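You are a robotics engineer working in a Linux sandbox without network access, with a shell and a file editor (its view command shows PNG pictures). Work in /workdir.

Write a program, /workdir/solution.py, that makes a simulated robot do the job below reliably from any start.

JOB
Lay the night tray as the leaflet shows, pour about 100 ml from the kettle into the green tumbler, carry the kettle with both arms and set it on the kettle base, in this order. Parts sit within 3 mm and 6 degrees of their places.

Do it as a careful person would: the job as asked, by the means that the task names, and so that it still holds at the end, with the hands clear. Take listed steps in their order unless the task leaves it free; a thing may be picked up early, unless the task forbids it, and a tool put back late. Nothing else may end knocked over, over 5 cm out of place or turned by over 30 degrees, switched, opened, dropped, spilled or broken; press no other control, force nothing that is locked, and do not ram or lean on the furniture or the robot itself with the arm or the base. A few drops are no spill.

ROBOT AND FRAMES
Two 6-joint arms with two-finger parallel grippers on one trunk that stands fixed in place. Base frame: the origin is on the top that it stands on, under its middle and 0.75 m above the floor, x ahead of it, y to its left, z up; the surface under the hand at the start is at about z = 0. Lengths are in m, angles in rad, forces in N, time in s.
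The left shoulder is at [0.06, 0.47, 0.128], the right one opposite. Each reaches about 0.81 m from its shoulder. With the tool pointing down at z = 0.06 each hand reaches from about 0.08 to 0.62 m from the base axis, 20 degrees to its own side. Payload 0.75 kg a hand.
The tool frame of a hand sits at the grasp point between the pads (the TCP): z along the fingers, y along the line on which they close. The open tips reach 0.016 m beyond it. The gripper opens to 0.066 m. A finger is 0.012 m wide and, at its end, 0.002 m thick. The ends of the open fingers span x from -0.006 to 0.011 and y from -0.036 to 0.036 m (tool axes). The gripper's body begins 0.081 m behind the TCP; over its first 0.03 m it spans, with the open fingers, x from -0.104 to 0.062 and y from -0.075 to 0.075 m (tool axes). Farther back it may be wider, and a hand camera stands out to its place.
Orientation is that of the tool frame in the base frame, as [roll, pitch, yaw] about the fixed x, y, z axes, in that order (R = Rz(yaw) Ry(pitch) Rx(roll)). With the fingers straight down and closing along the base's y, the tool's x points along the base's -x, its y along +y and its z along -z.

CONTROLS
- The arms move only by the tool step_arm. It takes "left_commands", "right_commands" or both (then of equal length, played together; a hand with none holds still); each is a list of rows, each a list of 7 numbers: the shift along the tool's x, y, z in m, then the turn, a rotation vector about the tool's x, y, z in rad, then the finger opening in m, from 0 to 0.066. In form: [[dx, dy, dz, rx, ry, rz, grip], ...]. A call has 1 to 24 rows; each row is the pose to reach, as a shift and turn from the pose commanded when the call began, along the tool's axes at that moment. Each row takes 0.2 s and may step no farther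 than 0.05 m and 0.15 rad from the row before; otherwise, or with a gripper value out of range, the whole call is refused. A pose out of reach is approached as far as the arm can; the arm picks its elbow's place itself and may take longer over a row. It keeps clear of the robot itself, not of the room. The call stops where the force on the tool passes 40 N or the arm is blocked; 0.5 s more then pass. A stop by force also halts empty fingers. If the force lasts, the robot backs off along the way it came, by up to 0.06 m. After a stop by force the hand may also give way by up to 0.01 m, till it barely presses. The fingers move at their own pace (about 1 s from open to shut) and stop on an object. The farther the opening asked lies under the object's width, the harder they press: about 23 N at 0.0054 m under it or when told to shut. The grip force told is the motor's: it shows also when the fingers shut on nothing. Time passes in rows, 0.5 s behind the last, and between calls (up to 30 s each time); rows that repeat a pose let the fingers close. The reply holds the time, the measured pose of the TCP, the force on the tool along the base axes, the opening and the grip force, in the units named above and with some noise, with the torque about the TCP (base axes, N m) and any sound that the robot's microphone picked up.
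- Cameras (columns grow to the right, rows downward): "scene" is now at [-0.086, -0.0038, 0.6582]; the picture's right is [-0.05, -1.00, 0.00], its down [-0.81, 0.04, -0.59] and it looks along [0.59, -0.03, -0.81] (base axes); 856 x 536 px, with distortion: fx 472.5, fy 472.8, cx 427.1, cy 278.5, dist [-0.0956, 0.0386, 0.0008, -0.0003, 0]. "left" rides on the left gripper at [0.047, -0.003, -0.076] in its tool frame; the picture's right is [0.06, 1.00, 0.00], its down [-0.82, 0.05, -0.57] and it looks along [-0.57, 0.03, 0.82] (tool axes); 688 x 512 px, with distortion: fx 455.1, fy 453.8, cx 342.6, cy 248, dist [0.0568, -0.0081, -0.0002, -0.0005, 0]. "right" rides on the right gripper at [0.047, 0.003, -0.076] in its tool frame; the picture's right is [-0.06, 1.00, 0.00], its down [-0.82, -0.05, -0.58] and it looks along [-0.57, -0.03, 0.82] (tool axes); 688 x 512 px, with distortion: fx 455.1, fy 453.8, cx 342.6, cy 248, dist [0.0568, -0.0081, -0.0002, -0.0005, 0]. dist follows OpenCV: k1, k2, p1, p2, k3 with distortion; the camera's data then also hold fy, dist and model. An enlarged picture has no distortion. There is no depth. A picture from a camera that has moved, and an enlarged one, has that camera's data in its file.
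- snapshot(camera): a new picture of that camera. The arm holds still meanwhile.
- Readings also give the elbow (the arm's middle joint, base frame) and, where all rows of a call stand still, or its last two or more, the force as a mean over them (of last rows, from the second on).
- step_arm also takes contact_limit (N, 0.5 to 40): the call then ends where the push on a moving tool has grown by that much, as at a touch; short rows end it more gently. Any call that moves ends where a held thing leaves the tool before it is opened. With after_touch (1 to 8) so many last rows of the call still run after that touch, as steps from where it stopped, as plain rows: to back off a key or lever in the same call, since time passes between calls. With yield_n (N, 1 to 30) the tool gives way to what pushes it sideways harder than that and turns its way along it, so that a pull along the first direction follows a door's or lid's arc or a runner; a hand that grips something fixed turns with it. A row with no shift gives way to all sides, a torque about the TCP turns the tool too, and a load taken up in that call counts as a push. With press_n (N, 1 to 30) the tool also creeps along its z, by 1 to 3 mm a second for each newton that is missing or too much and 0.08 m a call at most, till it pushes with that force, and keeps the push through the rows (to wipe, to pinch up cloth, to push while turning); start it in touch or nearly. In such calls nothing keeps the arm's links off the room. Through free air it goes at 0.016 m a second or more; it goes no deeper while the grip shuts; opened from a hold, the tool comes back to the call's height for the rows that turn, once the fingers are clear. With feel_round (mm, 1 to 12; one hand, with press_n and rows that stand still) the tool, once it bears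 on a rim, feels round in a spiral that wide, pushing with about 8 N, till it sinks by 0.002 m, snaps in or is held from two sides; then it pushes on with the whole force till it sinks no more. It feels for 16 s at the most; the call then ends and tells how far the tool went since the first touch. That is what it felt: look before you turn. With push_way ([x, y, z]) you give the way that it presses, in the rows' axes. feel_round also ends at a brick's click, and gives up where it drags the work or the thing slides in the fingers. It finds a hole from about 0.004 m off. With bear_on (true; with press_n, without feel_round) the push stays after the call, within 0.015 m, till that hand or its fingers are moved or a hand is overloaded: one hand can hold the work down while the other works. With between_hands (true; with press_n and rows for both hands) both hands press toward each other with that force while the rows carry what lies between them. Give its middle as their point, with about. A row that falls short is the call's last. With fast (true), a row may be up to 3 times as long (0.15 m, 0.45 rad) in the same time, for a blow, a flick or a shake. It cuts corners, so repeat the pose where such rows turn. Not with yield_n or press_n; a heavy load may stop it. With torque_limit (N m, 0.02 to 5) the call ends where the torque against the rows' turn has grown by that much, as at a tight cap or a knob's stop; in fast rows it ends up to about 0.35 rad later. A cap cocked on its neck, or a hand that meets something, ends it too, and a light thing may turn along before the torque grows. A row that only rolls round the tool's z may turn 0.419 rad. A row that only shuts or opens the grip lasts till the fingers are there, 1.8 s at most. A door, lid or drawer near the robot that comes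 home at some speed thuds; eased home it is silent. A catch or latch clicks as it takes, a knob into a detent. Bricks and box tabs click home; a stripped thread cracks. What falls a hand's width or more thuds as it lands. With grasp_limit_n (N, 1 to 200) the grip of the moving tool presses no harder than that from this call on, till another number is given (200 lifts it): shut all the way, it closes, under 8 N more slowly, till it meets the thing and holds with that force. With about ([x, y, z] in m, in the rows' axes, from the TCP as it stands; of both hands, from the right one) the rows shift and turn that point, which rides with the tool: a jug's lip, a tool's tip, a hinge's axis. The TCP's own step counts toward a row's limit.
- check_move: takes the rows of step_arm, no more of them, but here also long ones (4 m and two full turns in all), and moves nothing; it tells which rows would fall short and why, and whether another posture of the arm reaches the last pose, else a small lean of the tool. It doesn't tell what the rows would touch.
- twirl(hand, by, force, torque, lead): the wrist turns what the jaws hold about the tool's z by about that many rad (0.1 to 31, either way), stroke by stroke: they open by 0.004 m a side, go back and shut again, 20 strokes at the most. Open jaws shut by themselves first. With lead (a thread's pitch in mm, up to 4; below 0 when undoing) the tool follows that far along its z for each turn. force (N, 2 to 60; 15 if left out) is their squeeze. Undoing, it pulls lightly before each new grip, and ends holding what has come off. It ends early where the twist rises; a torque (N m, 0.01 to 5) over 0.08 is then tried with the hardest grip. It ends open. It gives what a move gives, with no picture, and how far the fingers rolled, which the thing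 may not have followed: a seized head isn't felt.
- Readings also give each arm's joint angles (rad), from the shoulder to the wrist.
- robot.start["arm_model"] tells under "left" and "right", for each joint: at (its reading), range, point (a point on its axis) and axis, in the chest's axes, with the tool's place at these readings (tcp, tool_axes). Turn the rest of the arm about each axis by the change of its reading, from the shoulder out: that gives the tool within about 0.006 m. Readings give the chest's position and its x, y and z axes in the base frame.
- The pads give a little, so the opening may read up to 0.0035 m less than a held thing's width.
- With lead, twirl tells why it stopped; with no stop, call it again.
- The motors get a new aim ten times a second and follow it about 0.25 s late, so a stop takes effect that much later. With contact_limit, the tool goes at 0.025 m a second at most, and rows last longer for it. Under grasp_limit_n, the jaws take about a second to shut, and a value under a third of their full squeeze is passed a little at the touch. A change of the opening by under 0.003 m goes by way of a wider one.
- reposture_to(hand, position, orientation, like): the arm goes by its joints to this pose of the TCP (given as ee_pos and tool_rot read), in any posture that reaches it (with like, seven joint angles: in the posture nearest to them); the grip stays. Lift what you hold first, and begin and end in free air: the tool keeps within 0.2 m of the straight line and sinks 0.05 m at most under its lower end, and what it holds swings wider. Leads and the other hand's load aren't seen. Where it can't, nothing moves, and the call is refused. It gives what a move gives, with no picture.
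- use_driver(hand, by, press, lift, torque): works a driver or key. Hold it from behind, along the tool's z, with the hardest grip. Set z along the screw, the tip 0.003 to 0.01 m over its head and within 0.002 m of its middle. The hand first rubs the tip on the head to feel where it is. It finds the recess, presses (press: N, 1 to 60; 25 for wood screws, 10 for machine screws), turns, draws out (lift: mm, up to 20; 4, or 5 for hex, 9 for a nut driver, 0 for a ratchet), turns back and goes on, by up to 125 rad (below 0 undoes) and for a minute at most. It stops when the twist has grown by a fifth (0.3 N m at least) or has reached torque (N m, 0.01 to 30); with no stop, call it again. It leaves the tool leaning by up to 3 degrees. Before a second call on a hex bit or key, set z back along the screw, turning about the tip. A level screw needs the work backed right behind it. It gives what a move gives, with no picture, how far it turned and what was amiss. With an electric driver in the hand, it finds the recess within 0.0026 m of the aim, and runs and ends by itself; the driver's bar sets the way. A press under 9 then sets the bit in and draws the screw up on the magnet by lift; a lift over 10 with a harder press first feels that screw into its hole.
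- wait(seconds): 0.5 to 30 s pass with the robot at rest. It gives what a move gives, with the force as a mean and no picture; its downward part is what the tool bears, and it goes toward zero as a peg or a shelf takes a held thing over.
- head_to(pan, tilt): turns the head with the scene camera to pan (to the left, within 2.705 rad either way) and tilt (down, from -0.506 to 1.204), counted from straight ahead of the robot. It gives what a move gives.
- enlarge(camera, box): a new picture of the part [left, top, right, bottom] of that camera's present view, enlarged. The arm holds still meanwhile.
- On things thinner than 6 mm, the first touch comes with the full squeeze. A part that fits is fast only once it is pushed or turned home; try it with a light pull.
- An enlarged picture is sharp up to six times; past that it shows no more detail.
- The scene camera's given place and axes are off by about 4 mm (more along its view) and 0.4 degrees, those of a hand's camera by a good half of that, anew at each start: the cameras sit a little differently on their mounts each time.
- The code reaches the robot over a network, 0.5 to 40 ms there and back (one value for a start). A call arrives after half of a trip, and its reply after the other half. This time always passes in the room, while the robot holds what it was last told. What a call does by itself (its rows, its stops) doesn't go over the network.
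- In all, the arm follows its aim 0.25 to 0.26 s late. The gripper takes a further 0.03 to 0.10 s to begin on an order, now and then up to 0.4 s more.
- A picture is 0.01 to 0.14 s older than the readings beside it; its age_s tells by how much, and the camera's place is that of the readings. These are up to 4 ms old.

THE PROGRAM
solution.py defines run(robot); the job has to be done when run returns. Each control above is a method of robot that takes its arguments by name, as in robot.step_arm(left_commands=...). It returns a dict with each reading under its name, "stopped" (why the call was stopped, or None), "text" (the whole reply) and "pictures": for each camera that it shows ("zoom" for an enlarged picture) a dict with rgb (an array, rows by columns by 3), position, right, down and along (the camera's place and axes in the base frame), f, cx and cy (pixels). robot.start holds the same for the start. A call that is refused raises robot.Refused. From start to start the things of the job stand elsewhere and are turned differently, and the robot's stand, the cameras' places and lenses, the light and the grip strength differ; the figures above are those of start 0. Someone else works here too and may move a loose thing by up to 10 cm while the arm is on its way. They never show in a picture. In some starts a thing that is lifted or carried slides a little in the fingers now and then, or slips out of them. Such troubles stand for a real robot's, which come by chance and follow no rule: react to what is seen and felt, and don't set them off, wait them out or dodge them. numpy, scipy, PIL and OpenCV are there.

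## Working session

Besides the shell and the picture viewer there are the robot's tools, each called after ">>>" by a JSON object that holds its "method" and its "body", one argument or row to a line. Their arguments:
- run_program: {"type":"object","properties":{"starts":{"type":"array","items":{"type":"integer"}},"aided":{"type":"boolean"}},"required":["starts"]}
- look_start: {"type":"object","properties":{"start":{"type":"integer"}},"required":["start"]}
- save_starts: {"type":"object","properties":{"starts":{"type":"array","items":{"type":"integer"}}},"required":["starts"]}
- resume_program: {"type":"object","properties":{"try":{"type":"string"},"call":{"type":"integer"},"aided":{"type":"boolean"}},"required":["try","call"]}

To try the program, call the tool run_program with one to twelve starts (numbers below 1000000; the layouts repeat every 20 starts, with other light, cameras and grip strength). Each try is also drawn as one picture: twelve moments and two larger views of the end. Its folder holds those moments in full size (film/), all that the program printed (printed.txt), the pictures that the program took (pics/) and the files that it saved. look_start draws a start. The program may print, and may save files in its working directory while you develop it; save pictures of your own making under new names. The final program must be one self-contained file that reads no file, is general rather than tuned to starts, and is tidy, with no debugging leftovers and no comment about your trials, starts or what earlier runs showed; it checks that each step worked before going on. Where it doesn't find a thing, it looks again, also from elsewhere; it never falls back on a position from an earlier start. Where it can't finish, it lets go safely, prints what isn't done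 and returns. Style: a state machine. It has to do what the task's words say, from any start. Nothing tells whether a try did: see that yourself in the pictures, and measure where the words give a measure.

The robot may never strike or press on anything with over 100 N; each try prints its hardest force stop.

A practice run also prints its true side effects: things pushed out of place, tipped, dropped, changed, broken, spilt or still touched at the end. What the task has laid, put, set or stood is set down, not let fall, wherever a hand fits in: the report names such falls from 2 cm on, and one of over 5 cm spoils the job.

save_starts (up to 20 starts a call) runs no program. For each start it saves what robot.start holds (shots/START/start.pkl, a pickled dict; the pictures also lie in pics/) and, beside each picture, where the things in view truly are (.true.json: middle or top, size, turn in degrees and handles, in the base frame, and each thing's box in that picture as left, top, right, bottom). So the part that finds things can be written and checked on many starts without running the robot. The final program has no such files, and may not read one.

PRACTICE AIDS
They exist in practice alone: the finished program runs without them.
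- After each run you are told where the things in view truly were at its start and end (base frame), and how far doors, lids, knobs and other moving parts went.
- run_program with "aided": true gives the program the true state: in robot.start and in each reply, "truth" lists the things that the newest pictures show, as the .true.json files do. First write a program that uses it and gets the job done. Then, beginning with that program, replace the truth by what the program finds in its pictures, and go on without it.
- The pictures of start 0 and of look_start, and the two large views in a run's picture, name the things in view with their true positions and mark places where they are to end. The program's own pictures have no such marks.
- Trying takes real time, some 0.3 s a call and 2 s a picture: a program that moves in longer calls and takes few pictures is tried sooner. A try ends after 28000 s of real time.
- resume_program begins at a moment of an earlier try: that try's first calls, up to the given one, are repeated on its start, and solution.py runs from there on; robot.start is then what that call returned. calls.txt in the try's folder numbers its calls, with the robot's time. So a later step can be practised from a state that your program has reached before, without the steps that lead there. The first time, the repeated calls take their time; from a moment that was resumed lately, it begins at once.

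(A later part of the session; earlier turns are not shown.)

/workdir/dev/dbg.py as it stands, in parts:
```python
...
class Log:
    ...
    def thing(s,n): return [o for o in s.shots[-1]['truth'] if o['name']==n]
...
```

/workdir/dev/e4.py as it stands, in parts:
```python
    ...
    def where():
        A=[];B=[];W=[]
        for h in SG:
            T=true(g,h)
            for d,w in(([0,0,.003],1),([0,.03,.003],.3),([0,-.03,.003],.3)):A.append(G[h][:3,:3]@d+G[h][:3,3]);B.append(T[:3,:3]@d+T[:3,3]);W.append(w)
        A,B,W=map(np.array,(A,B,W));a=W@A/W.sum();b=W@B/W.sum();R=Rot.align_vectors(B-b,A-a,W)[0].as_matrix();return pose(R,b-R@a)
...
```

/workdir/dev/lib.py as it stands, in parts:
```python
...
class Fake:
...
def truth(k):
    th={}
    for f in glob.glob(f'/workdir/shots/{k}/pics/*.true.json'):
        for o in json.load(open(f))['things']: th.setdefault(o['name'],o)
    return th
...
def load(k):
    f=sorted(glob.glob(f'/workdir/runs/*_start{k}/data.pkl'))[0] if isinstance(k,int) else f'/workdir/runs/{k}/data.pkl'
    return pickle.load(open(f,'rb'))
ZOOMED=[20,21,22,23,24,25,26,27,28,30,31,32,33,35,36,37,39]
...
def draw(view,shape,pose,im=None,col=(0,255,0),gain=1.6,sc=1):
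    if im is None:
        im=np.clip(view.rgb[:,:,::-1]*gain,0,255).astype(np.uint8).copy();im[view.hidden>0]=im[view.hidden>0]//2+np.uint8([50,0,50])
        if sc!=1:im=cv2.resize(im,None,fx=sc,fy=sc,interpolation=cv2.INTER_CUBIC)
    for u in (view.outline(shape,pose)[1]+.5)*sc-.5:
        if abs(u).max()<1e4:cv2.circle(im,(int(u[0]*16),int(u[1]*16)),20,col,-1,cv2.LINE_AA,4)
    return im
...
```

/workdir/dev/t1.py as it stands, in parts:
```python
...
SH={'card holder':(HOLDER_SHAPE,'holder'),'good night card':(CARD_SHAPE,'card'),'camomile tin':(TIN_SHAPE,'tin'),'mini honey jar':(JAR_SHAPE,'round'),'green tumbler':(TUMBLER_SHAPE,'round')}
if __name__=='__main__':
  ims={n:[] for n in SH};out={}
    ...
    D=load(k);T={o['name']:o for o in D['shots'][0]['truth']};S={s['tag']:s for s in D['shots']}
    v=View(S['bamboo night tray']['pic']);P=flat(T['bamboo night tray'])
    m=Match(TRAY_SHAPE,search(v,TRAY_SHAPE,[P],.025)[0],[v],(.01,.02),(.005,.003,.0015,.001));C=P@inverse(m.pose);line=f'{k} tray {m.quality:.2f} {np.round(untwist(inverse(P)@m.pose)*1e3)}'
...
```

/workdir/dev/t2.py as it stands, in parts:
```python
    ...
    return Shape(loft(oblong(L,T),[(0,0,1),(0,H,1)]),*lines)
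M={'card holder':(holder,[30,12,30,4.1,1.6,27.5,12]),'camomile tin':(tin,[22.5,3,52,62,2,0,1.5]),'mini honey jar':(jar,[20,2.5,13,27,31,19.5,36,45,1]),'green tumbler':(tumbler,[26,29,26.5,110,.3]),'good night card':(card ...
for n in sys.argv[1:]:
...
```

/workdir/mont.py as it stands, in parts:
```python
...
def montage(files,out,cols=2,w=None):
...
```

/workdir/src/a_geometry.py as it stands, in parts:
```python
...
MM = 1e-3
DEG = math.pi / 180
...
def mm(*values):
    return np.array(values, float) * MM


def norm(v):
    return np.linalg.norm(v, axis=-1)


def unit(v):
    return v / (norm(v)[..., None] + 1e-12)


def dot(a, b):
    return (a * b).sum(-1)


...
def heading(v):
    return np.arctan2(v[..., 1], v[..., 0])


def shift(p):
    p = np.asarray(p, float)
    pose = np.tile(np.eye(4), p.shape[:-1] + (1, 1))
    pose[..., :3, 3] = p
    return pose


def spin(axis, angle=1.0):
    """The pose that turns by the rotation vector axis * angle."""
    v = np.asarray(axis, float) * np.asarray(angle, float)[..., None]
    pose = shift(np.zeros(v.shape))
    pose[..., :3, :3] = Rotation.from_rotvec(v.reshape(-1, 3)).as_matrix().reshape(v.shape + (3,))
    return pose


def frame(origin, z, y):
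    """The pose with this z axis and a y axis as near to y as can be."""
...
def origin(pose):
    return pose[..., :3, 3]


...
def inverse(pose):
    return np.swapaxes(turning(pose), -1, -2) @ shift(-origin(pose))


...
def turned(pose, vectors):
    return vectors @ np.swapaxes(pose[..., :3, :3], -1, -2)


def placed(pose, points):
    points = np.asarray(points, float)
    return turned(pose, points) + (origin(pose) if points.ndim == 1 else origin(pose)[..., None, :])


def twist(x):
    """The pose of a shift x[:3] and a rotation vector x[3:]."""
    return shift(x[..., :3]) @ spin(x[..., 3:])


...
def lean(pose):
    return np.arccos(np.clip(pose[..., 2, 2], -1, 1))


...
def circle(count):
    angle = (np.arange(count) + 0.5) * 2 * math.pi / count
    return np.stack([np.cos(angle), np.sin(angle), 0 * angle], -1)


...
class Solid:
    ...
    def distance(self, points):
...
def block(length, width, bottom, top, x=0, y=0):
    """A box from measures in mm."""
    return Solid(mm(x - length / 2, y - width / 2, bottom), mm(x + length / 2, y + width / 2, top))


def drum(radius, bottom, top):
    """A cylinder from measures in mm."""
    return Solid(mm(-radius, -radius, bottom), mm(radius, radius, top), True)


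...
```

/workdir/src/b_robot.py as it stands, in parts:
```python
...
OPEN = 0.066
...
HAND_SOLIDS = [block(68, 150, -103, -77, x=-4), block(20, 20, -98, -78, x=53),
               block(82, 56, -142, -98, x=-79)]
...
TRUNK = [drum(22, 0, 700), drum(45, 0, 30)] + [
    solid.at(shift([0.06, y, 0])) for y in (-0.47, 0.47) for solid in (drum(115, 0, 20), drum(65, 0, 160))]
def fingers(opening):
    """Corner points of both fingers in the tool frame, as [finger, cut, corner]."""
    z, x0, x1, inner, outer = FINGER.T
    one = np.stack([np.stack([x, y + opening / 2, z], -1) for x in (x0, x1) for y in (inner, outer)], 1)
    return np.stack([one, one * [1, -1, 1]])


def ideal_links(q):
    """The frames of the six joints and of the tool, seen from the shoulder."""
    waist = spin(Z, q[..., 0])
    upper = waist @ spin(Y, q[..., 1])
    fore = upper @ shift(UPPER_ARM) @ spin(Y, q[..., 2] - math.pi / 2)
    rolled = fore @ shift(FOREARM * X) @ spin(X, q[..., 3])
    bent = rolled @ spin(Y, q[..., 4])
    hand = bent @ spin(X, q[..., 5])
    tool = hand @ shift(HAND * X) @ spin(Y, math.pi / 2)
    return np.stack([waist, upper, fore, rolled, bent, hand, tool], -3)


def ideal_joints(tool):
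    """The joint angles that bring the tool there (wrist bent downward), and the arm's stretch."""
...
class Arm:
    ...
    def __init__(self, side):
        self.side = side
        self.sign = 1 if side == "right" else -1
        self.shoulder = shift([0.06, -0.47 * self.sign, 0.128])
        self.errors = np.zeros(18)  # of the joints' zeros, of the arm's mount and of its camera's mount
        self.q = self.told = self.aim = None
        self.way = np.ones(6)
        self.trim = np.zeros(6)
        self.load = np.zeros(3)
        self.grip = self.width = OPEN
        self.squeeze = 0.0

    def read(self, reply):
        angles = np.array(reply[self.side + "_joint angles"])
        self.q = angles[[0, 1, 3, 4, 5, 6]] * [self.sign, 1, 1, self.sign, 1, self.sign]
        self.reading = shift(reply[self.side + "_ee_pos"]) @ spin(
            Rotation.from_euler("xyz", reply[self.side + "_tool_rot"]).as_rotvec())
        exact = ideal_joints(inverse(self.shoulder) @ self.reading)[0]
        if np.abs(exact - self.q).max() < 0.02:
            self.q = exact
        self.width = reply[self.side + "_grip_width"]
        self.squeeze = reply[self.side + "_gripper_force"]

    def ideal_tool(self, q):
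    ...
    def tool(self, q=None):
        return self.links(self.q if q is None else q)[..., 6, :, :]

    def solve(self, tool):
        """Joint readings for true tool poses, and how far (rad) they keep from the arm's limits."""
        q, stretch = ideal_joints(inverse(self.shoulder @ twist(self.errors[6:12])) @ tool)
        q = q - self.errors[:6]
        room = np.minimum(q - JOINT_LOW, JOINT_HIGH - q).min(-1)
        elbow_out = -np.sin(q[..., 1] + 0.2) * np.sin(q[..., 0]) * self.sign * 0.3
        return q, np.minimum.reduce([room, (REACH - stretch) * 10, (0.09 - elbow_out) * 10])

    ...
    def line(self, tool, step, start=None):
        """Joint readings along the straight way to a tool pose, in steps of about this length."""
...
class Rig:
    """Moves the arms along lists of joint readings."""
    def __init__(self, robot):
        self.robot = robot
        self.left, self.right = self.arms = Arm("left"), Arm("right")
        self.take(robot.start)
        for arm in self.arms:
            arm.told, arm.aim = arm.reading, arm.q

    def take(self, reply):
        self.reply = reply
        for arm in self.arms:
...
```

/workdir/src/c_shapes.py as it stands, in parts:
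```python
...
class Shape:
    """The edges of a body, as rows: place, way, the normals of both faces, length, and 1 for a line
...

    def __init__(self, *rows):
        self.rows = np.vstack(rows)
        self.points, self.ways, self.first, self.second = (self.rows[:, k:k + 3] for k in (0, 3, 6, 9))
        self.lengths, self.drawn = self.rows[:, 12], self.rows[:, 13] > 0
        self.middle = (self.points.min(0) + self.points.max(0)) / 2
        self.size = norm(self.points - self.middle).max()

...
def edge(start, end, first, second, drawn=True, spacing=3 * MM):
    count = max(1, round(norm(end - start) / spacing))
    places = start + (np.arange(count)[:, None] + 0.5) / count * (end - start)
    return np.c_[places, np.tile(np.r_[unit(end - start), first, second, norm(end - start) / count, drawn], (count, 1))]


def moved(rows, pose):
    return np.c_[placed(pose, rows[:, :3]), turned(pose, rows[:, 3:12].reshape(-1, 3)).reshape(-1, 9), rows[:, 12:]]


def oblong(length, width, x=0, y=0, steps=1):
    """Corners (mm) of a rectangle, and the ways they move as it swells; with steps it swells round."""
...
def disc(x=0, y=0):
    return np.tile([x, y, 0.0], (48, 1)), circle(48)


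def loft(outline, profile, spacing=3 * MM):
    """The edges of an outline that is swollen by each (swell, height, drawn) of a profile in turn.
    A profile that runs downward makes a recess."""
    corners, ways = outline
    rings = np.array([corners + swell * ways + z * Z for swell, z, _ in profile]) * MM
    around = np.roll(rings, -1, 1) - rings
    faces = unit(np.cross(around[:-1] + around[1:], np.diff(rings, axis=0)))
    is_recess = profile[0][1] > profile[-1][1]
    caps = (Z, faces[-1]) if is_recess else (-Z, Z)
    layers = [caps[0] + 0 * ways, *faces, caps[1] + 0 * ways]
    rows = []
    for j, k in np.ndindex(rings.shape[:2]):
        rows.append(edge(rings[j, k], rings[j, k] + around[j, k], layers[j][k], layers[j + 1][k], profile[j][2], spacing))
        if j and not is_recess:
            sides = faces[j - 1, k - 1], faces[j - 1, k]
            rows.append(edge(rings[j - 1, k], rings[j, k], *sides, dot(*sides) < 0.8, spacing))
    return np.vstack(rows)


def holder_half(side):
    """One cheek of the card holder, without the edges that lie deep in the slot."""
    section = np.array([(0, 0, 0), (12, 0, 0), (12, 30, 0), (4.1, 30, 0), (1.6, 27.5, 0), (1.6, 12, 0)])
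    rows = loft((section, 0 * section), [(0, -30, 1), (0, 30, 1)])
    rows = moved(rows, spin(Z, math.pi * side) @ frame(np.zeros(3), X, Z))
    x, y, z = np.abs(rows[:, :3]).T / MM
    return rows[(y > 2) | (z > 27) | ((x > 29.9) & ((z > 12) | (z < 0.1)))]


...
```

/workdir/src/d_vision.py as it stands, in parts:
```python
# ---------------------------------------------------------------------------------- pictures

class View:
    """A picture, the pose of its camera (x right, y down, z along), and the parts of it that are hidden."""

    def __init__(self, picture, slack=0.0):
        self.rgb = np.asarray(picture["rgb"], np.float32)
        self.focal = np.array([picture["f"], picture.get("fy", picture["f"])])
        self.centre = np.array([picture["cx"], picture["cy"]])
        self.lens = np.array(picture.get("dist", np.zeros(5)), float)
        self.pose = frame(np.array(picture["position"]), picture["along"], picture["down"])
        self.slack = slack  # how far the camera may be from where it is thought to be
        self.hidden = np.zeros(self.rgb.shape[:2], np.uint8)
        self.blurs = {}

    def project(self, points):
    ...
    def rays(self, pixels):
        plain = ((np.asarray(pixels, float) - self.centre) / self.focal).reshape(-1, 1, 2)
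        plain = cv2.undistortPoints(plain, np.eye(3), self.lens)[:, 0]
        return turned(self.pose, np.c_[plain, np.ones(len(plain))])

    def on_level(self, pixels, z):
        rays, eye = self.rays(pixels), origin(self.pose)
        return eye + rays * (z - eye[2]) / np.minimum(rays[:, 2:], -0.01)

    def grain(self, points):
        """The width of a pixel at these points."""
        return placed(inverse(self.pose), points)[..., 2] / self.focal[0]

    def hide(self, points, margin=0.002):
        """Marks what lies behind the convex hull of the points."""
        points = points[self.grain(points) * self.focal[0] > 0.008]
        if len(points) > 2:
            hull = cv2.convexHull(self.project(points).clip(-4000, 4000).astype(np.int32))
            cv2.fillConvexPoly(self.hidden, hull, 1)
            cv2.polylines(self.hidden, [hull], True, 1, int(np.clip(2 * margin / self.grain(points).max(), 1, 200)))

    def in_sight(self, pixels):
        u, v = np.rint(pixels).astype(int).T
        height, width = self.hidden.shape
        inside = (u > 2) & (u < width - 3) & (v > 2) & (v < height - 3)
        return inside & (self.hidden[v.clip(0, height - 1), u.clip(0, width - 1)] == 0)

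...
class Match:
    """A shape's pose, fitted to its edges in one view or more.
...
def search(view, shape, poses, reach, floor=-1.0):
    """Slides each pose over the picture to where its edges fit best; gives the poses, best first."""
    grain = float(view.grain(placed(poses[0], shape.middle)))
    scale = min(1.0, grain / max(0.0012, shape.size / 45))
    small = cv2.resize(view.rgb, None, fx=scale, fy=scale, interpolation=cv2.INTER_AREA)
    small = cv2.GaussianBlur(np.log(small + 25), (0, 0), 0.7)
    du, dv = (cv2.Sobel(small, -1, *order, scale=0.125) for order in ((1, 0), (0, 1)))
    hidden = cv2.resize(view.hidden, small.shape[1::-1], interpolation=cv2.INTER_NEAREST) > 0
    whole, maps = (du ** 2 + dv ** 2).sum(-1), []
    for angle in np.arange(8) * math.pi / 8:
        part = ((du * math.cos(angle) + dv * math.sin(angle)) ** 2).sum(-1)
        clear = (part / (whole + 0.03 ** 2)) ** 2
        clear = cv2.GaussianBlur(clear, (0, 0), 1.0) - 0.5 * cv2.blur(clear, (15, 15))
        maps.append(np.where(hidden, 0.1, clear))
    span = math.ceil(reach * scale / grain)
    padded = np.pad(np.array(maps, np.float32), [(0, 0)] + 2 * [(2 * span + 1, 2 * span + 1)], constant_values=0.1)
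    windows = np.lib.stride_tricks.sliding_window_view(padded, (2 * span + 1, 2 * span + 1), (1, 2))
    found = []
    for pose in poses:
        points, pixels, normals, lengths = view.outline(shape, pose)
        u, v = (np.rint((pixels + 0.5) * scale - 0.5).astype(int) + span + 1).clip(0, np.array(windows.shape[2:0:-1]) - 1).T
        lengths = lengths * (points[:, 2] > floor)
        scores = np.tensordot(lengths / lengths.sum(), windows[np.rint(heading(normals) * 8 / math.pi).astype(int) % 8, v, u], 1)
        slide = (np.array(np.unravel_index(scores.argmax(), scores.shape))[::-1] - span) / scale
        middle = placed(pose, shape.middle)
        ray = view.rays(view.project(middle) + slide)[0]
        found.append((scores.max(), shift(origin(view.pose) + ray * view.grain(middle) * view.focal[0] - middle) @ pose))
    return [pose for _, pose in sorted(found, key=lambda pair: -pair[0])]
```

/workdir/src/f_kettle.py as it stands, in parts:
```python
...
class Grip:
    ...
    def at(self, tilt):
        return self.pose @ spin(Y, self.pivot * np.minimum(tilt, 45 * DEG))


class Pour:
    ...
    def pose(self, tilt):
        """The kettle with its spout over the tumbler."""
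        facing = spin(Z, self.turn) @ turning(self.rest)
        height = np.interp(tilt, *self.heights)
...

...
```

View /workdir/v/a.png

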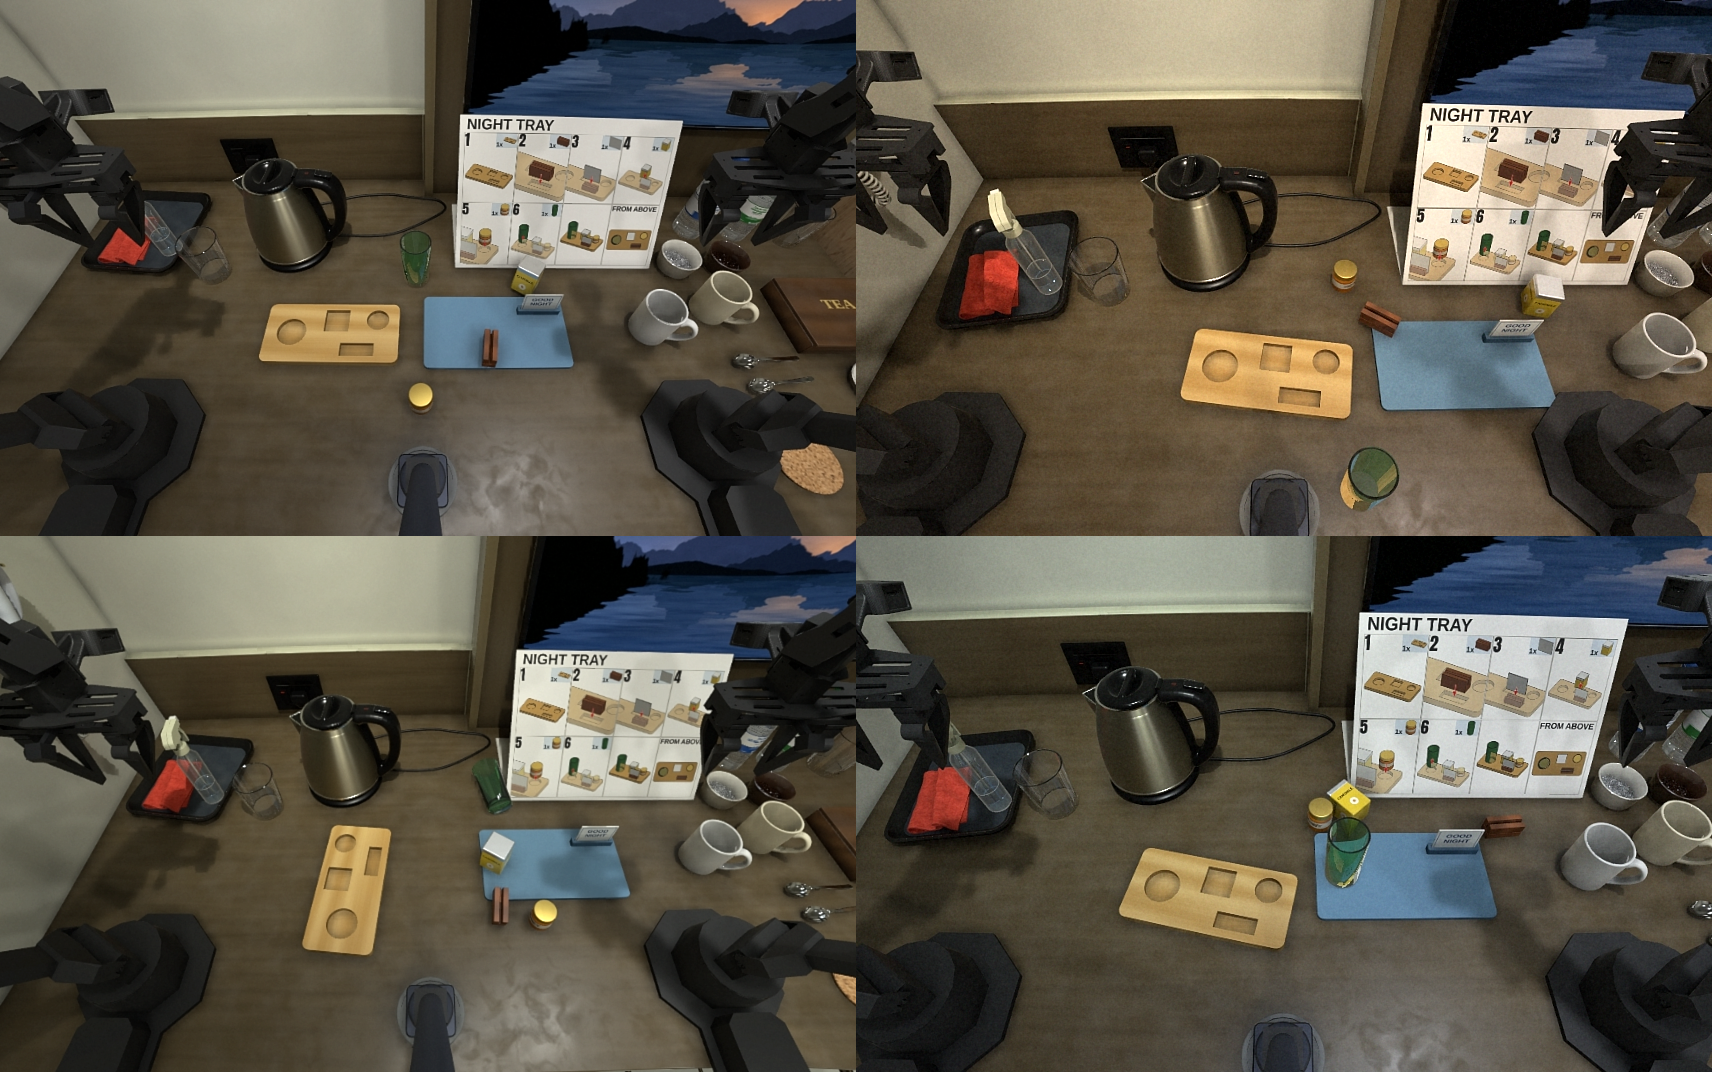

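```bash
cd /workdir && python - <<'E'
import re
s=open('src/c_shapes.py').read()
s=s[:s.index('def loft(')]+'''def skin(rings, drawn, spacing=3 * MM, is_recess=False):
    """The edges of a surface that joins rings of corner points."""
    around = np.roll(rings, -1, 1) - rings
    faces = unit(np.cross(around[:-1] + around[1:], np.diff(rings, axis=0)))
    axes = unit(np.cross(rings, around).sum(1))[:, None] + 0 * rings
    layers = [axes[0], *faces, faces[-1]] if is_recess else [-axes[0], *faces, axes[-1]]
    rows = []
    for j, k in np.ndindex(rings.shape[:2]):
        rows.append(edge(rings[j, k], rings[j, k] + around[j, k], layers[j][k], layers[j + 1][k], drawn[j], spacing))
        if j and not is_recess:
            sides = faces[j - 1, k - 1], faces[j - 1, k]
            rows.append(edge(rings[j - 1, k], rings[j, k], *sides, dot(*sides) < 0.75, spacing))
    return np.vstack(rows)


def loft(outline, profile, spacing=3 * MM):
    """The edges of an outline that is swollen by each (swell, height, drawn) of a profile in turn.
    A profile that runs downward makes a recess."""
    corners, ways = outline
    rings = np.array([corners + swell * ways + z * Z for swell, z, _ in profile]) * MM
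    return skin(rings, [drawn for _, _, drawn in profile], spacing, profile[0][1] > profile[-1][1])


def stripe(corners, normal, spacing=3 * MM):
    """A line through corners (mm) on a face."""
    return np.vstack([edge(mm(*a), mm(*b), normal, normal, True, spacing) for a, b in zip(corners, corners[1:])])


def holder_cheek(side):
    """One half of the card holder, without the edges that lie deep in the slot."""
    section = np.array([(0, 0, 0), (12, 0, 0), (12, 29.8, 0), (3.7, 29.8, 0), (1.6, 26.8, 0), (1.6, 13, 0)])
    rows = loft((section, 0 * section), [(0, -30, 1), (0, 30, 1)])
    rows = moved(rows, spin(Z, math.pi * side) @ frame(np.zeros(3), X, Z))
    x, y, z = np.abs(rows[:, :3]).T / MM
    return rows[(y > 1.7) | (z > 26.7) | ((x > 29.9) & ((z > 13) | (z < 0.1)))]


def handle_rings(course):
    """Oval rings along a course of (x, z, thickness, width) in mm."""
    course = np.array(course) * MM
    middles = np.c_[course[:, 0], 0 * course[:, 0], course[:, 1]]
    oval = np.sign(circle(16)) * np.abs(circle(16)) ** 0.75
    return np.array([placed(frame(middle, way, Y), oval * [thickness / 2, width / 2, 0])
                     for middle, way, (thickness, width) in zip(middles, np.gradient(middles, axis=0), course[:, 2:])])


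RECESS = [(0, 15, 1), (0, 5, 1)]
TRAY_SHAPE = Shape(
    loft(oblong(226, 96, steps=5), [(12, 0, 0), (12, 15, 1)], 8 * MM),
    loft(disc(-75, 0), [(27.2, 15, 1), (27.2, 5, 1)]), loft(disc(85, 26), [(20.8, 15, 1), (20.8, 5, 1)]),
    loft(oblong(45.7, 45.7, 8, 24), RECESS, 5 * MM), loft(oblong(61.3, 25.3, 50, -35), RECESS, 5 * MM))
BOARD_SHAPE = Shape(loft(oblong(250, 130, steps=5), [(10, 0, 0), (10, 8, 1)], 8 * MM))
LEAFLET_SHAPE = Shape(stripe([(-210, -96, 0), (210, -96, 0), (210, 0, 265), (-210, 0, 265), (-210, -96, 0)],
                             unit(mm(0, -265, 96)), 10 * MM))
HOLDER_SHAPE = Shape(holder_cheek(0), holder_cheek(1))
CARD_SHAPE = Shape(loft(oblong(70.3, 2), [(0, 0, 1), (0, 60, 1)]), *(
    stripe([(-x, side, 4), (-x, side, z), (x, side, z), (x, side, 4)], side * Y)
    for side in (-1, 1) for x, z in ((31.8, 55.8), (32.6, 56.6))))
TIN_SHAPE = Shape(loft(oblong(37, 37, steps=4), [(1.5, 0, 0), (3.2, 0.8, 0), (4, 2.5, 0), (4, 52.6, 1), (4, 59.8, 0),
                                                 (3.4, 61.2, 0), (2, 61.8, 0)]))
JAR_SHAPE = Shape(loft(disc(), [(17, 0, 0), (20, 3, 0), (20, 13.2, 1), (20, 27.4, 1), (20, 36, 1), (20, 44.3, 0),
                                (19, 45.3, 1)]))
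TUMBLER_SHAPE = Shape(loft(disc(), [(25.5, 0, 0), (26, 0.5, 0), (29.3, 110, 1)]),
                      loft(disc(), [(26.6, 110, 1), (26.6, 109, 1)])[:48])

# The kettle's frame lies on the desk under its axis when it stands on its base; x points to the handle.
KETTLE_WALL = [(78, 17, 0), (78, 24, 1), (76, 60, 0), (70.5, 100, 0), (63, 140, 0), (54, 175, 0), (51, 187, 1),
               (49, 192, 0), (38, 199, 0)]
HANDLE_COURSE = [(56, 189, 20, 40), (80, 189, 20, 40), (100, 184, 22, 38), (114, 171, 23, 36), (120, 152, 23, 36),
                 (121, 130, 23, 36), (119, 105, 23, 36), (114, 80, 23, 36), (106, 58, 23, 36), (95, 42, 23, 36)]
SPOUT = mm(-77, 0, 179)
KETTLE_SHAPE = Shape(loft(disc(), KETTLE_WALL, 8 * MM), skin(handle_rings(HANDLE_COURSE), [0] * 10, 5 * MM)[16:-16],
                     stripe([(-46, -20, 186), SPOUT / MM, (-46, 20, 186)], Z))
'''
s=s.replace('''    def __init__(self, *rows):
        self.rows = np.vstack(rows)
        self.points, self.ways, self.first, self.second = (self.rows[:, k:k + 3] for k in (0, 3, 6, 9))
        self.lengths, self.drawn = self.rows[:, 12], self.rows[:, 13] > 0''','''    def __init__(self, *rows):
        rows = np.vstack(rows)
        self.points, self.ways, self.first, self.second = (rows[:, k:k + 3] for k in (0, 3, 6, 9))
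        self.lengths, self.drawn = rows[:, 12], rows[:, 13] > 0''')
open('src/c_shapes.py','w').write(s)
s=open('src/d_vision.py').read()
s=s.replace('''        ray = view.rays(view.project(middle) + slide)[0]
        found.append((scores.max(), shift(origin(view.pose) + ray * view.grain(middle) * view.focal[0] - middle) @ pose))''','''        found.append((scores.max(), shift(view.on_level(view.project(middle) + slide, middle[2])[0] - middle) @ pose))''')
s=s.replace('"""Slides each pose over the picture to where its edges fit best; gives the poses, best first."""','"""Slides each pose at its height to where its edges fit the picture best; gives the poses, best first."""')
open('src/d_vision.py','w').write(s)
E
git init -q . 2>/dev/null; printf 'runs\nshots\nv\npics\nstart0\n*.pkl\n__pycache__\n' > .gitignore; git add -A >/dev/null 2>&1; git -c user.name=a -c user.email=a@b commit -qm wip 2>&1 | tail -1
cat > src/e_things.py <<'E'
# ---------------------------------------------------------------------------------- the things

def yaws(last, step, first=0):
    return spin(Z, np.arange(first, last, step) * DEG)


def combined(first, second):
    return (np.array(first)[:, None] @ np.array(second)[None]).reshape(-1, 4, 4)


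def grasp(height, pitch, yaw=0, x=0):
    """A tool pose in a part's frame: from above, closing along y, and pitched about that line."""
    return spin(Z, yaw * DEG) @ frame(mm(x, 0, height), -Z, Y) @ spin(Y, pitch * DEG)


class Thing:
    """Something to be found. Its colour is a middle and a spread of log(red / green), log(blue / green)
    and log(green), counted from the desk's; its stances are the ways it may be turned."""

    def __init__(self, name, shape, solids, colour, stances, is_flat=False):
        self.name, self.shape, self.body, self.stances, self.is_flat = name, shape, solids, stances, is_flat
        self.colour = np.array(colour)
        self.pose = None

    def solids(self):
        return [] if self.pose is None else [solid.at(self.pose) for solid in self.body]

    def middle(self):
        return placed(self.pose, self.shape.middle)

    def resting(self, spot, stances):
        """Poses with the middle over a spot and the lowest point at the spot's height."""
        poses = shift(spot - placed(stances, self.shape.middle)) @ stances
        poses[:, 2, 3] += spot[2] - placed(poses, self.shape.points)[..., 2].min(1)
        return poses


class Part(Thing):
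    """A thing that belongs on the tray.

    place: its pose on the tray; turns: the turns that leave it the same; grasps: (cost, tool pose);
    width: what the fingers close on; tip: the rotation vector that lowers one corner into its recess."""

    def __init__(self, name, shape, solid, colour, stances, place, turns, grasps, width, tip):
        super().__init__(name, shape, [solid], colour, stances)
        self.place, self.turns, self.width, self.tip = shift(mm(*place)), turns, width * MM, np.array(tip) * DEG
        self.grasp_costs, self.grasps = map(np.array, zip(*grasps))
        self.opening = min(OPEN, self.width + 0.017)
        self.is_round = solid.is_round
        self.points = solid.points(0.02)


def pitched(height, pitches, yaw=0, cost=0.0):
    return [(cost + (pitch / 50) ** 2, grasp(height, pitch, yaw)) for pitch in pitches]


def make_things():
    """The leaflet, the board, the tray, the kettle, and the parts in the leaflet's order."""
    level = [np.eye(4)]
    leaning = level + [spin(way, angle * DEG) for angle, count in ((11, 6), (22, 10)) for way in circle(count)]
    fallen, inverted = [spin(Y, math.pi / 2)], [spin(Y, math.pi)]
    round_stances = np.concatenate([leaning, combined(yaws(360, 15), fallen), inverted])
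    tin_stances = np.concatenate([combined(leaning + inverted, yaws(90, 10)), combined(yaws(360, 10), fallen)])
    rocked = level + [spin(axis, sign * angle * DEG) for axis, angle in ((X, 18), (Y, 11)) for sign in (-1, 1)]
    holder_stances = np.concatenate([combined(yaws(180, 9), rocked + inverted),
                                     combined(yaws(360, 10), [spin(X, math.pi / 2)] + fallen)])
    steep, wide = range(-45, 46, 15), range(-60, 61, 15)
    leaves = [block(420, 60, 0, 284, y=30).at(spin(Z, turn) @ shift(mm(0, -97, 0)) @ spin(X, -20 * DEG))
              for turn in (0, math.pi)]
    kettle_solids = [drum(84, 0, 85), drum(73, 85, 130), drum(65, 130, 170), drum(55, 170, 201),
                     block(30, 30, 150, 185, x=-63), block(75, 40, 165, 205, x=85), block(30, 36, 30, 180, x=118)]
    return [
        Thing("leaflet", LEAFLET_SHAPE, leaves, [(-0.11, 0.22, 0.85), (0.06, 0.08, 0.25)], yaws(-50, 4, -130)),
        Thing("board", BOARD_SHAPE, [block(270, 150, 0, 8), block(84, 18, 0, 22, 85, 40)],
              [(-0.38, 0.41, 0.4), (0.08, 0.08, 0.4)], yaws(0, 4, -180), True),
        Thing("tray", TRAY_SHAPE, [block(250, 120, 0, 15)], [(0.07, -0.2, 0.67), (0.06, 0.09, 0.3)], yaws(360, 4), True),
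        Thing("kettle", KETTLE_SHAPE, kettle_solids, [(-0.03, 0.0, -1.2), (0.12, 0.25, 0.5)], yaws(360, 10)),
        Part("card holder", HOLDER_SHAPE, block(60, 24, 0, 30), [(0.38, -0.1, -0.4), (0.13, 0.2, 0.6)], holder_stances,
             (50, -35, 5), yaws(360, 180), pitched(30, steep) + pitched(22, (-45, 45, -60, 60), cost=0.3), 24, (-9, 4, 0)),
        Part("card", CARD_SHAPE, block(70, 2, 0, 60), [(-0.15, 0.27, 0.45), (0.05, 0.07, 0.3)], yaws(-30, 5, -150),
             (50, -35, 18), yaws(360, 360), pitched(53, steep) + pitched(53, steep, 180), 2, (0, 0, 0)),
        Part("tin", TIN_SHAPE, block(45, 45, 0, 62), [(0.0, -0.85, 0.2), (0.08, 0.25, 0.6)], tin_stances,
             (8, 24, 5), yaws(360, 90), pitched(46, wide) + pitched(34, (-60, -45, 45, 60), cost=0.2), 45, (-5, 5, 0)),
        Part("honey jar", JAR_SHAPE, drum(20, 0, 45), [(0.08, -0.5, 0.6), (0.14, 0.16, 0.6)], round_stances,
             (85, 26, 5), yaws(360, 15), pitched(34, wide) + pitched(26, (-60, -45, 45, 60), cost=0.3), 40, (0, 8, 0)),
        Part("tumbler", TUMBLER_SHAPE, drum(29, 0, 110), [(-0.42, -0.1, -0.1), (0.13, 0.17, 0.5)], round_stances,
             (-75, 0, 5), yaws(360, 15), pitched(88, steep) + pitched(62, (-75, -60, -45, 45, 60, 75), cost=0.3),
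             57, (0, 7, 0))]
E
cat > src/f_eyes.py <<'E'
# ---------------------------------------------------------------------------------- looking

GOOD_FIT = 0.42
DESK = np.array([(x, y, 0.0) for x in np.arange(-0.02, 0.66, 0.008) for y in np.arange(-0.6, 0.5, 0.008)])
LEVEL = [0.001, 0.001, 0.06]


class Eyes:
    """Takes pictures, and finds things in them."""

    def __init__(self, rig, things):
        self.rig, self.things = rig, things
        self.scene_error = np.eye(4)
        self.whole = None

    def scene_view(self, picture):
        view = View(picture, slack=0.0015)
        view.pose = view.pose @ self.scene_error
        for arm in self.rig.arms:
            for points in arm.hulls():
                view.hide(points, 0.004)
        view.robot = view.hidden
        return view

    def overview(self):
        self.whole = self.scene_view(self.rig.robot.snapshot(camera="scene")["pictures"]["scene"])
        return self.whole

    def zoom(self, middle, radius):
        size = np.array(self.whole.hidden.shape[::-1])
        half = np.minimum(size * max(radius / self.whole.grain(middle) / size[1], 1 / 12), size / 2)
        centre = np.clip(self.whole.project(middle), half, size - half)
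        box = np.rint(np.r_[centre - half, centre + half]).astype(int).tolist()
        return self.scene_view(self.rig.robot.enlarge(camera="scene", box=box)["pictures"]["zoom"])

    def from_hand(self, arm):
        view = View(self.rig.robot.snapshot(camera=arm.side)["pictures"][arm.side])
        arm.refine(view.pose @ inverse(arm.mount))
        view.pose = arm.camera(arm.q)
        for finger in placed(arm.tool(), fingers(arm.width + 0.001).reshape(-1, 3)).reshape(2, -1, 3):
            view.hide(finger, 0.0015)
        view.robot = view.hidden
        return view

    def others(self, thing):
        return [solid for other in self.things if other is not thing for solid in other.solids()]

    def clear_view(self, views, thing, pose):
        """Hides what stands before a thing at this pose; gives the height up to which it is sunk in something."""
        middle, others = placed(pose, thing.shape.middle), self.others(thing)
        for view in views:
            view.hidden, eye = view.robot.copy(), origin(view.pose)
            for solid in others:
                corners = solid.points()
                if corners[:, 2].max() > 0.025 and (thing.is_flat or norm(corners.mean(0) - eye) < norm(middle - eye)):
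                    view.hide(corners)
        foot = origin(pose) + 0.006 * Z
        return max([-1.0] + [solid.points()[:, 2].max() + 0.001 for solid in others if solid.distance(foot) < 0])

    def match(self, thing, guesses, views, spread, reaches=(0.004, 0.003, 0.002, 0.001)):
        """The best fit from any of the guesses."""
        floor = self.clear_view(views, thing, guesses[0])
        matches = [Match(thing.shape, guess, views, spread, reaches, floor) for guess in guesses]
        best = max(matches, key=lambda match: match.quality)
        if best.seen < 1.5 * thing.shape.size:
            best.quality = 0.0
        return best

    def match_near(self, thing, view, spot, reach, tries=6):
        """The best fit of a thing that rests within reach of a spot."""
        poses = thing.resting(spot, thing.stances)
        floor = self.clear_view([view], thing, poses[0])
        guesses = search(view, thing.shape, poses, reach, floor)[:tries]
        if isinstance(thing, Part):
            return self.match(thing, guesses, [view], ([0.005, 0.005, 0.002], 0.12))
        return self.match(thing, guesses, [view], (0.006, [0.01, 0.01, 0.06]), (0.012, 0.006, 0.003, 0.0015))

    def likely_spots(self, thing, view, count):
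        """The spots on the desk where a thing's colour shows most."""
        colours = np.log(cv2.GaussianBlur(view.rgb, (0, 0), 0.8) + 4)
        colours[..., ::2] -= colours[..., 1:2]
        colours = colours[..., [0, 2, 1]]
        desk = view.project(DESK[(np.abs(DESK[:, :2] - [0.32, 0]) < [0.22, 0.4]).all(1)])
        u, v = np.rint(desk[view.in_sight(desk)]).astype(int).T
        middle, spread = thing.colour
        alike = np.exp(-0.5 * norm((colours - np.median(colours[v, u], 0) - middle) / spread) ** 2) * (view.robot == 0)
        alike = cv2.GaussianBlur(alike, (0, 0), 0.3 * thing.shape.size / view.grain(0.3 * X))
        spots = DESK + thing.shape.middle[2] * Z
        pixels = view.project(spots)
        u, v = np.rint(pixels).astype(int).clip(0, np.array(alike.shape[::-1]) - 1).T
        view.hidden = view.robot
        scores = alike[v, u] * view.in_sight(pixels)
        for solid in self.others(thing) + TRUNK:
            scores *= (solid.distance(spots) > 0) * np.where(solid.distance(DESK + 0.012 * Z) < 0.004, 0.3, 1)
        found = []
        while len(found) < count and scores.max() > 0.02:
            found.append(DESK[scores.argmax()])
            scores[norm(DESK - found[-1]) < thing.shape.size] = 0
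        return found

    def find(self, thing, view):
        """Seeks a thing all over an overview, and measures it in an enlarged picture."""
        size, lift = thing.shape.size, 0.004 * Z * isinstance(thing, Part)
        rough = [self.match_near(thing, view, spot + lift, 0.6 * size, 3) for spot in self.likely_spots(thing, view, 4)]
        for guess in sorted(rough, key=lambda match: -match.quality)[:3]:
            middle = placed(guess.pose, thing.shape.middle)
            found = self.match_near(thing, self.zoom(middle, size + 0.025), middle * [1, 1, 0] + lift, 0.025)
            if found.quality > GOOD_FIT:
                thing.pose = found.pose
                return True
        return False
E
python - <<'E'
s=open('/workdir/src/b_robot.py').read()
s=s.replace('''        self.reading = shift(reply[self.side + "_ee_pos"]) @ spin(
            Rotation.from_euler("xyz", reply[self.side + "_tool_rot"]).as_rotvec())
        exact = ideal_joints(inverse(self.shoulder) @ self.reading)[0]
        if np.abs(exact - self.q).max() < 0.02:
            self.q = exact
        self.width = reply[self.side + "_grip_width"]
        self.squeeze = reply[self.side + "_gripper_force"]
''','''        self.refine(shift(reply[self.side + "_ee_pos"]) @ spin(
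            Rotation.from_euler("xyz", reply[self.side + "_tool_rot"]).as_rotvec()))
        self.width = reply[self.side + "_grip_width"]
        self.squeeze = reply[self.side + "_gripper_force"]

    def refine(self, reading):
        """The tool's pose is read more finely than the joints."""
        self.reading = reading
        exact = ideal_joints(inverse(self.shoulder) @ reading)[0]
        if np.abs(exact - self.q).max() < 0.03:
            self.q = exact
''')
s=s.replace('''    def solve(self, tool):''','''    def camera(self, q, errors=None):
        errors = self.errors if errors is None else errors
        return self.links(q, errors)[..., 6, :, :] @ self.mount @ twist(errors[12:])

    def solids(self):
        """The arm as it stands, from the fingers to the upper arm."""
        links = self.links(self.q)
        shoulder, elbow, wrist, tip = origin(links)[[0, 2, 3, 6]]
        limbs = [drum(38, 0, norm(b - a) / MM).at(frame(a, b - a, links[0, :3, 1]))
                 for a, b in ((wrist, (wrist + tip) / 2), (elbow, wrist), (shoulder, elbow))]
        return [solid.at(links[6]) for solid in [block(60, 122, -77, 16)] + HAND_SOLIDS] + limbs

    def hulls(self):
        """Sets of points whose convex hulls cover the arm."""
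        tips = placed(self.tool(), fingers(self.width).reshape(-1, 3)).reshape(2, -1, 3)
        return [*tips] + [solid.points() for solid in self.solids()[1:]]

    def solve(self, tool):''')
s=s.replace("self.q = self.told = self.aim = None","self.q = self.reading = self.mount = self.told = self.aim = None")
s=s.replace('''            arm.told, arm.aim = arm.reading, arm.q

    def take''','''            arm.told, arm.aim = arm.reading, arm.q
            arm.mount = inverse(arm.reading) @ camera_pose(robot.start["pictures"][arm.side])

    def take''')
s=s.replace('''def ideal_links(q):''','''def camera_pose(picture):
    """The camera's frame: x to the right, y downward and z along its view."""
    return frame(np.array(picture["position"]), picture["along"], picture["down"])


def ideal_links(q):''')
open('/workdir/src/b_robot.py','w').write(s)
s=open('/workdir/src/d_vision.py').read()
s=s.replace('self.pose = frame(np.array(picture["position"]), picture["along"], picture["down"])','self.pose = camera_pose(picture)')
s=s.replace('''        self.hidden = np.zeros(self.rgb.shape[:2], np.uint8)''','''        self.hidden = self.robot = np.zeros(self.rgb.shape[:2], np.uint8)''')
s=s.replace('"""A picture, the pose of its camera (x right, y down, z along), and the parts of it that are hidden."""','"""A picture, the pose of its camera, and the parts of it that the robot or anything else hides."""')
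open('/workdir/src/d_vision.py','w').write(s)
E
sed -i '/view.robot = view.hidden/d' src/f_eyes.py; mv src/f_kettle.py dev/old_kettle.py
cat > dev/t3.py <<'E'
from lib import *
NAMES={'leaflet':'night tray leaflet','board':'night board','tray':'bamboo night tray','kettle':'kettle','card holder':'card holder','card':'good night card','tin':'camomile tin','honey jar':'mini honey jar','tumbler':'green tumbler'}
class Replay:
    def __init__(s,k):
        s.D=load(k);s.start=dict(s.D['shots'][0]['r'],pictures=Fake(k%20).start['pictures']);s.n=0
    def snapshot(s,camera):return dict(pictures={'scene':s.D['shots'][0]['pic']})
    def enlarge(s,camera,box):
        s.n+=1;p=s.D['shots'][0]['pic'];v=View(p);ray=v.rays([(box[0]+box[2])/2,(box[1]+box[3])/2])[0];P=origin(v.pose)+ray*.7
        for z in s.D['shots'][1:]:
            w=View(z['pic'])
            if norm(w.project(P)-[428,268])<110 and abs(np.log(w.focal[0]/(p['f']*856/(box[2]-box[0]))))<.6:return dict(pictures={'zoom':z['pic']})
        return dict(pictures={'zoom':p})
if __name__=='__main__':
  ims=[];out={}
  for k in ([int(a) for a in sys.argv[1:]] or ZOOMED):
    r=Replay(k);rig=Rig(r);things=make_things();eyes=Eyes(rig,things);v=eyes.overview();T=dict(truth(k%20));T.update({o['name']:o for o in r.D['shots'][0]['truth']});line=str(k);im=None;t0=time.time()
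    for t in things:
        r.n=0;ok=eyes.find(t,v);o=T.get(NAMES[t.name])
        if ok:
            im=draw(v,t.shape,t.pose,im);e=norm((t.middle()-o['centre'])[:2])*1e3 if o else -1
            line+=f" | {t.name[:4]} z{r.n} e{e:.0f}"+(f" y{heading(t.pose[:3,0])/DEG:.0f}" if not isinstance(t,Part) else f" t{lean(t.pose)/DEG:.0f}")
        else:line+=f' | {t.name} LOST'
    print(line,round(time.time()-t0));ims.append(im[80:,100:]);out[k]={t.name:t.pose for t in things}
  if len(sys.argv)==1:pickle.dump(out,open('dev/t3.pkl','wb'))
  montage(ims[:4],'v/a.png',2,None)
E
python dev/t3.py
```

```text
bash: line 166: git: command not found
20 | leaf z1 e25 y-94 | boar z1 e9 y-90 | tray z1 e8 y-93 | kettle LOST | card z1 e9 t1 | card z1 e184 t3 | tin z1 e8 t1 | hone z1 e9 t1 | tumb z1 e12 t1 9
21 | leaf z1 e30 y-95 | boar z1 e6 y-90 | tray z1 e4 y-87 | kett z1 e16 y-88 | card z1 e10 t178 | card z1 e198 t2 | tin z1 e156 t26 | hone z2 e164 t170 | tumb z1 e4 t89 9
22 | leaf z1 e38 y-92 | boar z1 e5 y-90 | tray z1 e4 y-98 | kettle LOST | card z1 e6 t1 | card LOST | tin z1 e4 t11 | hone z1 e6 t1 | tumb z1 e5 t1 10
23 | leaf z1 e39 y-91 | boar z1 e7 y-90 | tray z1 e7 y-92 | kettle LOST | card z1 e8 t1 | card z3 e287 t2 | tin z1 e7 t0 | hone z1 e7 t14 | tumb z1 e7 t0 8
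24 | leaf z1 e13 y-93 | boar z1 e7 y-90 | tray z1 e8 y-90 | kettle LOST | card z1 e6 t1 | card z1 e5 t1 | tin z1 e12 t9 | hone z1 e7 t1 | tumb z1 e8 t0 7
25 | leaf z1 e47 y-92 | boar z1 e3 y-90 | tray z1 e5 y-97 | kett z1 e7 y-96 | card z1 e4 t0 | card z1 e3 t1 | tin z1 e4 t0 | hone z1 e5 t1 | tumb z1 e5 t0 7
26 | leaf z1 e17 y-95 | boar z1 e2 y-90 | tray z1 e2 y-89 | kettle LOST | card z1 e3 t1 | card z1 e2 t0 | tin z1 e2 t0 | hone z1 e2 t0 | tumb z1 e1 t0 7
27 | leaf z1 e23 y-93 | boar z1 e9 y-90 | tray z1 e8 y-102 | kettle LOST | card z1 e9 t0 | card z1 e11 t3 | tin z1 e10 t1 | hone z1 e8 t10 | tumb z1 e7 t11 7
28 | leaf z1 e15 y-96 | boar z1 e5 y-90 | tray z1 e5 y-94 | kettle LOST | card z1 e6 t0 | card z2 e193 t4 | tin z1 e51 t80 | hone z1 e6 t1 | tumb z2 e200 t94 8
30 | leaf z1 e38 y-91 | boar z1 e-1 y-90 | tray z1 e1 y-109 | kettle LOST | card z1 e2 t23 | card z1 e6 t2 | tin z1 e2 t0 | hone z1 e2 t0 | tumb z1 e2 t0 7
31 | leaf z1 e35 y-91 | boar z1 e7 y-90 | tray z1 e5 y-5 | kettle LOST | card z2 e6 t10 | card z1 e7 t0 | tin z1 e6 t0 | hone z1 e3 t1 | tumb z1 e4 t92 9
32 | leaf z1 e29 y-92 | boar z1 e6 y-90 | tray z1 e4 y-90 | kettle LOST | card z1 e563 t27 | card z2 e364 t5 | tin z1 e8 t1 | hone z1 e2 t1 | tumb z1 e3 t1 9
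33 | leaf z1 e39 y-91 | boar z1 e6 y-90 | tray z1 e7 y-86 | kettle LOST | card z1 e8 t10 | card z1 e5 t1 | tin z1 e6 t1 | hone z1 e10 t0 | tumb z1 e6 t88 8
35 | leaf z1 e21 y-95 | boar z1 e9 y-90 | tray z1 e10 y-85 | kettle LOST | card z1 e10 t0 | card z1 e9 t2 | tin z1 e8 t14 | hone z1 e10 t0 | tumb z1 e9 t0 7
36 | leaf z1 e40 y-91 | boar z1 e6 y-89 | tray z1 e8 y-81 | kett z1 e9 y-95 | card z1 e6 t1 | card z1 e188 t3 | tin z1 e6 t21 | hone z1 e9 t1 | tumb z1 e8 t1 7
37 | leaf z1 e19 y-94 | boar z1 e-1 y-90 | tray z1 e3 y-90 | kettle LOST | card z1 e3 t1 | card z1 e6 t2 | tin z1 e3 t1 | hone z1 e3 t92 | tumb z1 e2 t1 9
39 | leaf z1 e23 y-96 | boar z1 e-1 y-90 | tray z1 e4 y-102 | kett z1 e9 y-95 | card z1 e2 t0 | card z1 e7 t1 | tin z1 e1 t88 | hone z1 e1 t0 | tumb z1 e3 t1 10/workdir/src/d_vision.py:163: RuntimeWarning: invalid value encountered in divide
  scores = np.tensordot(lengths / lengths.sum(), windows[np.rint(heading(normals) * 8 / math.pi).astype(int) % 8, v, u], 1)
```

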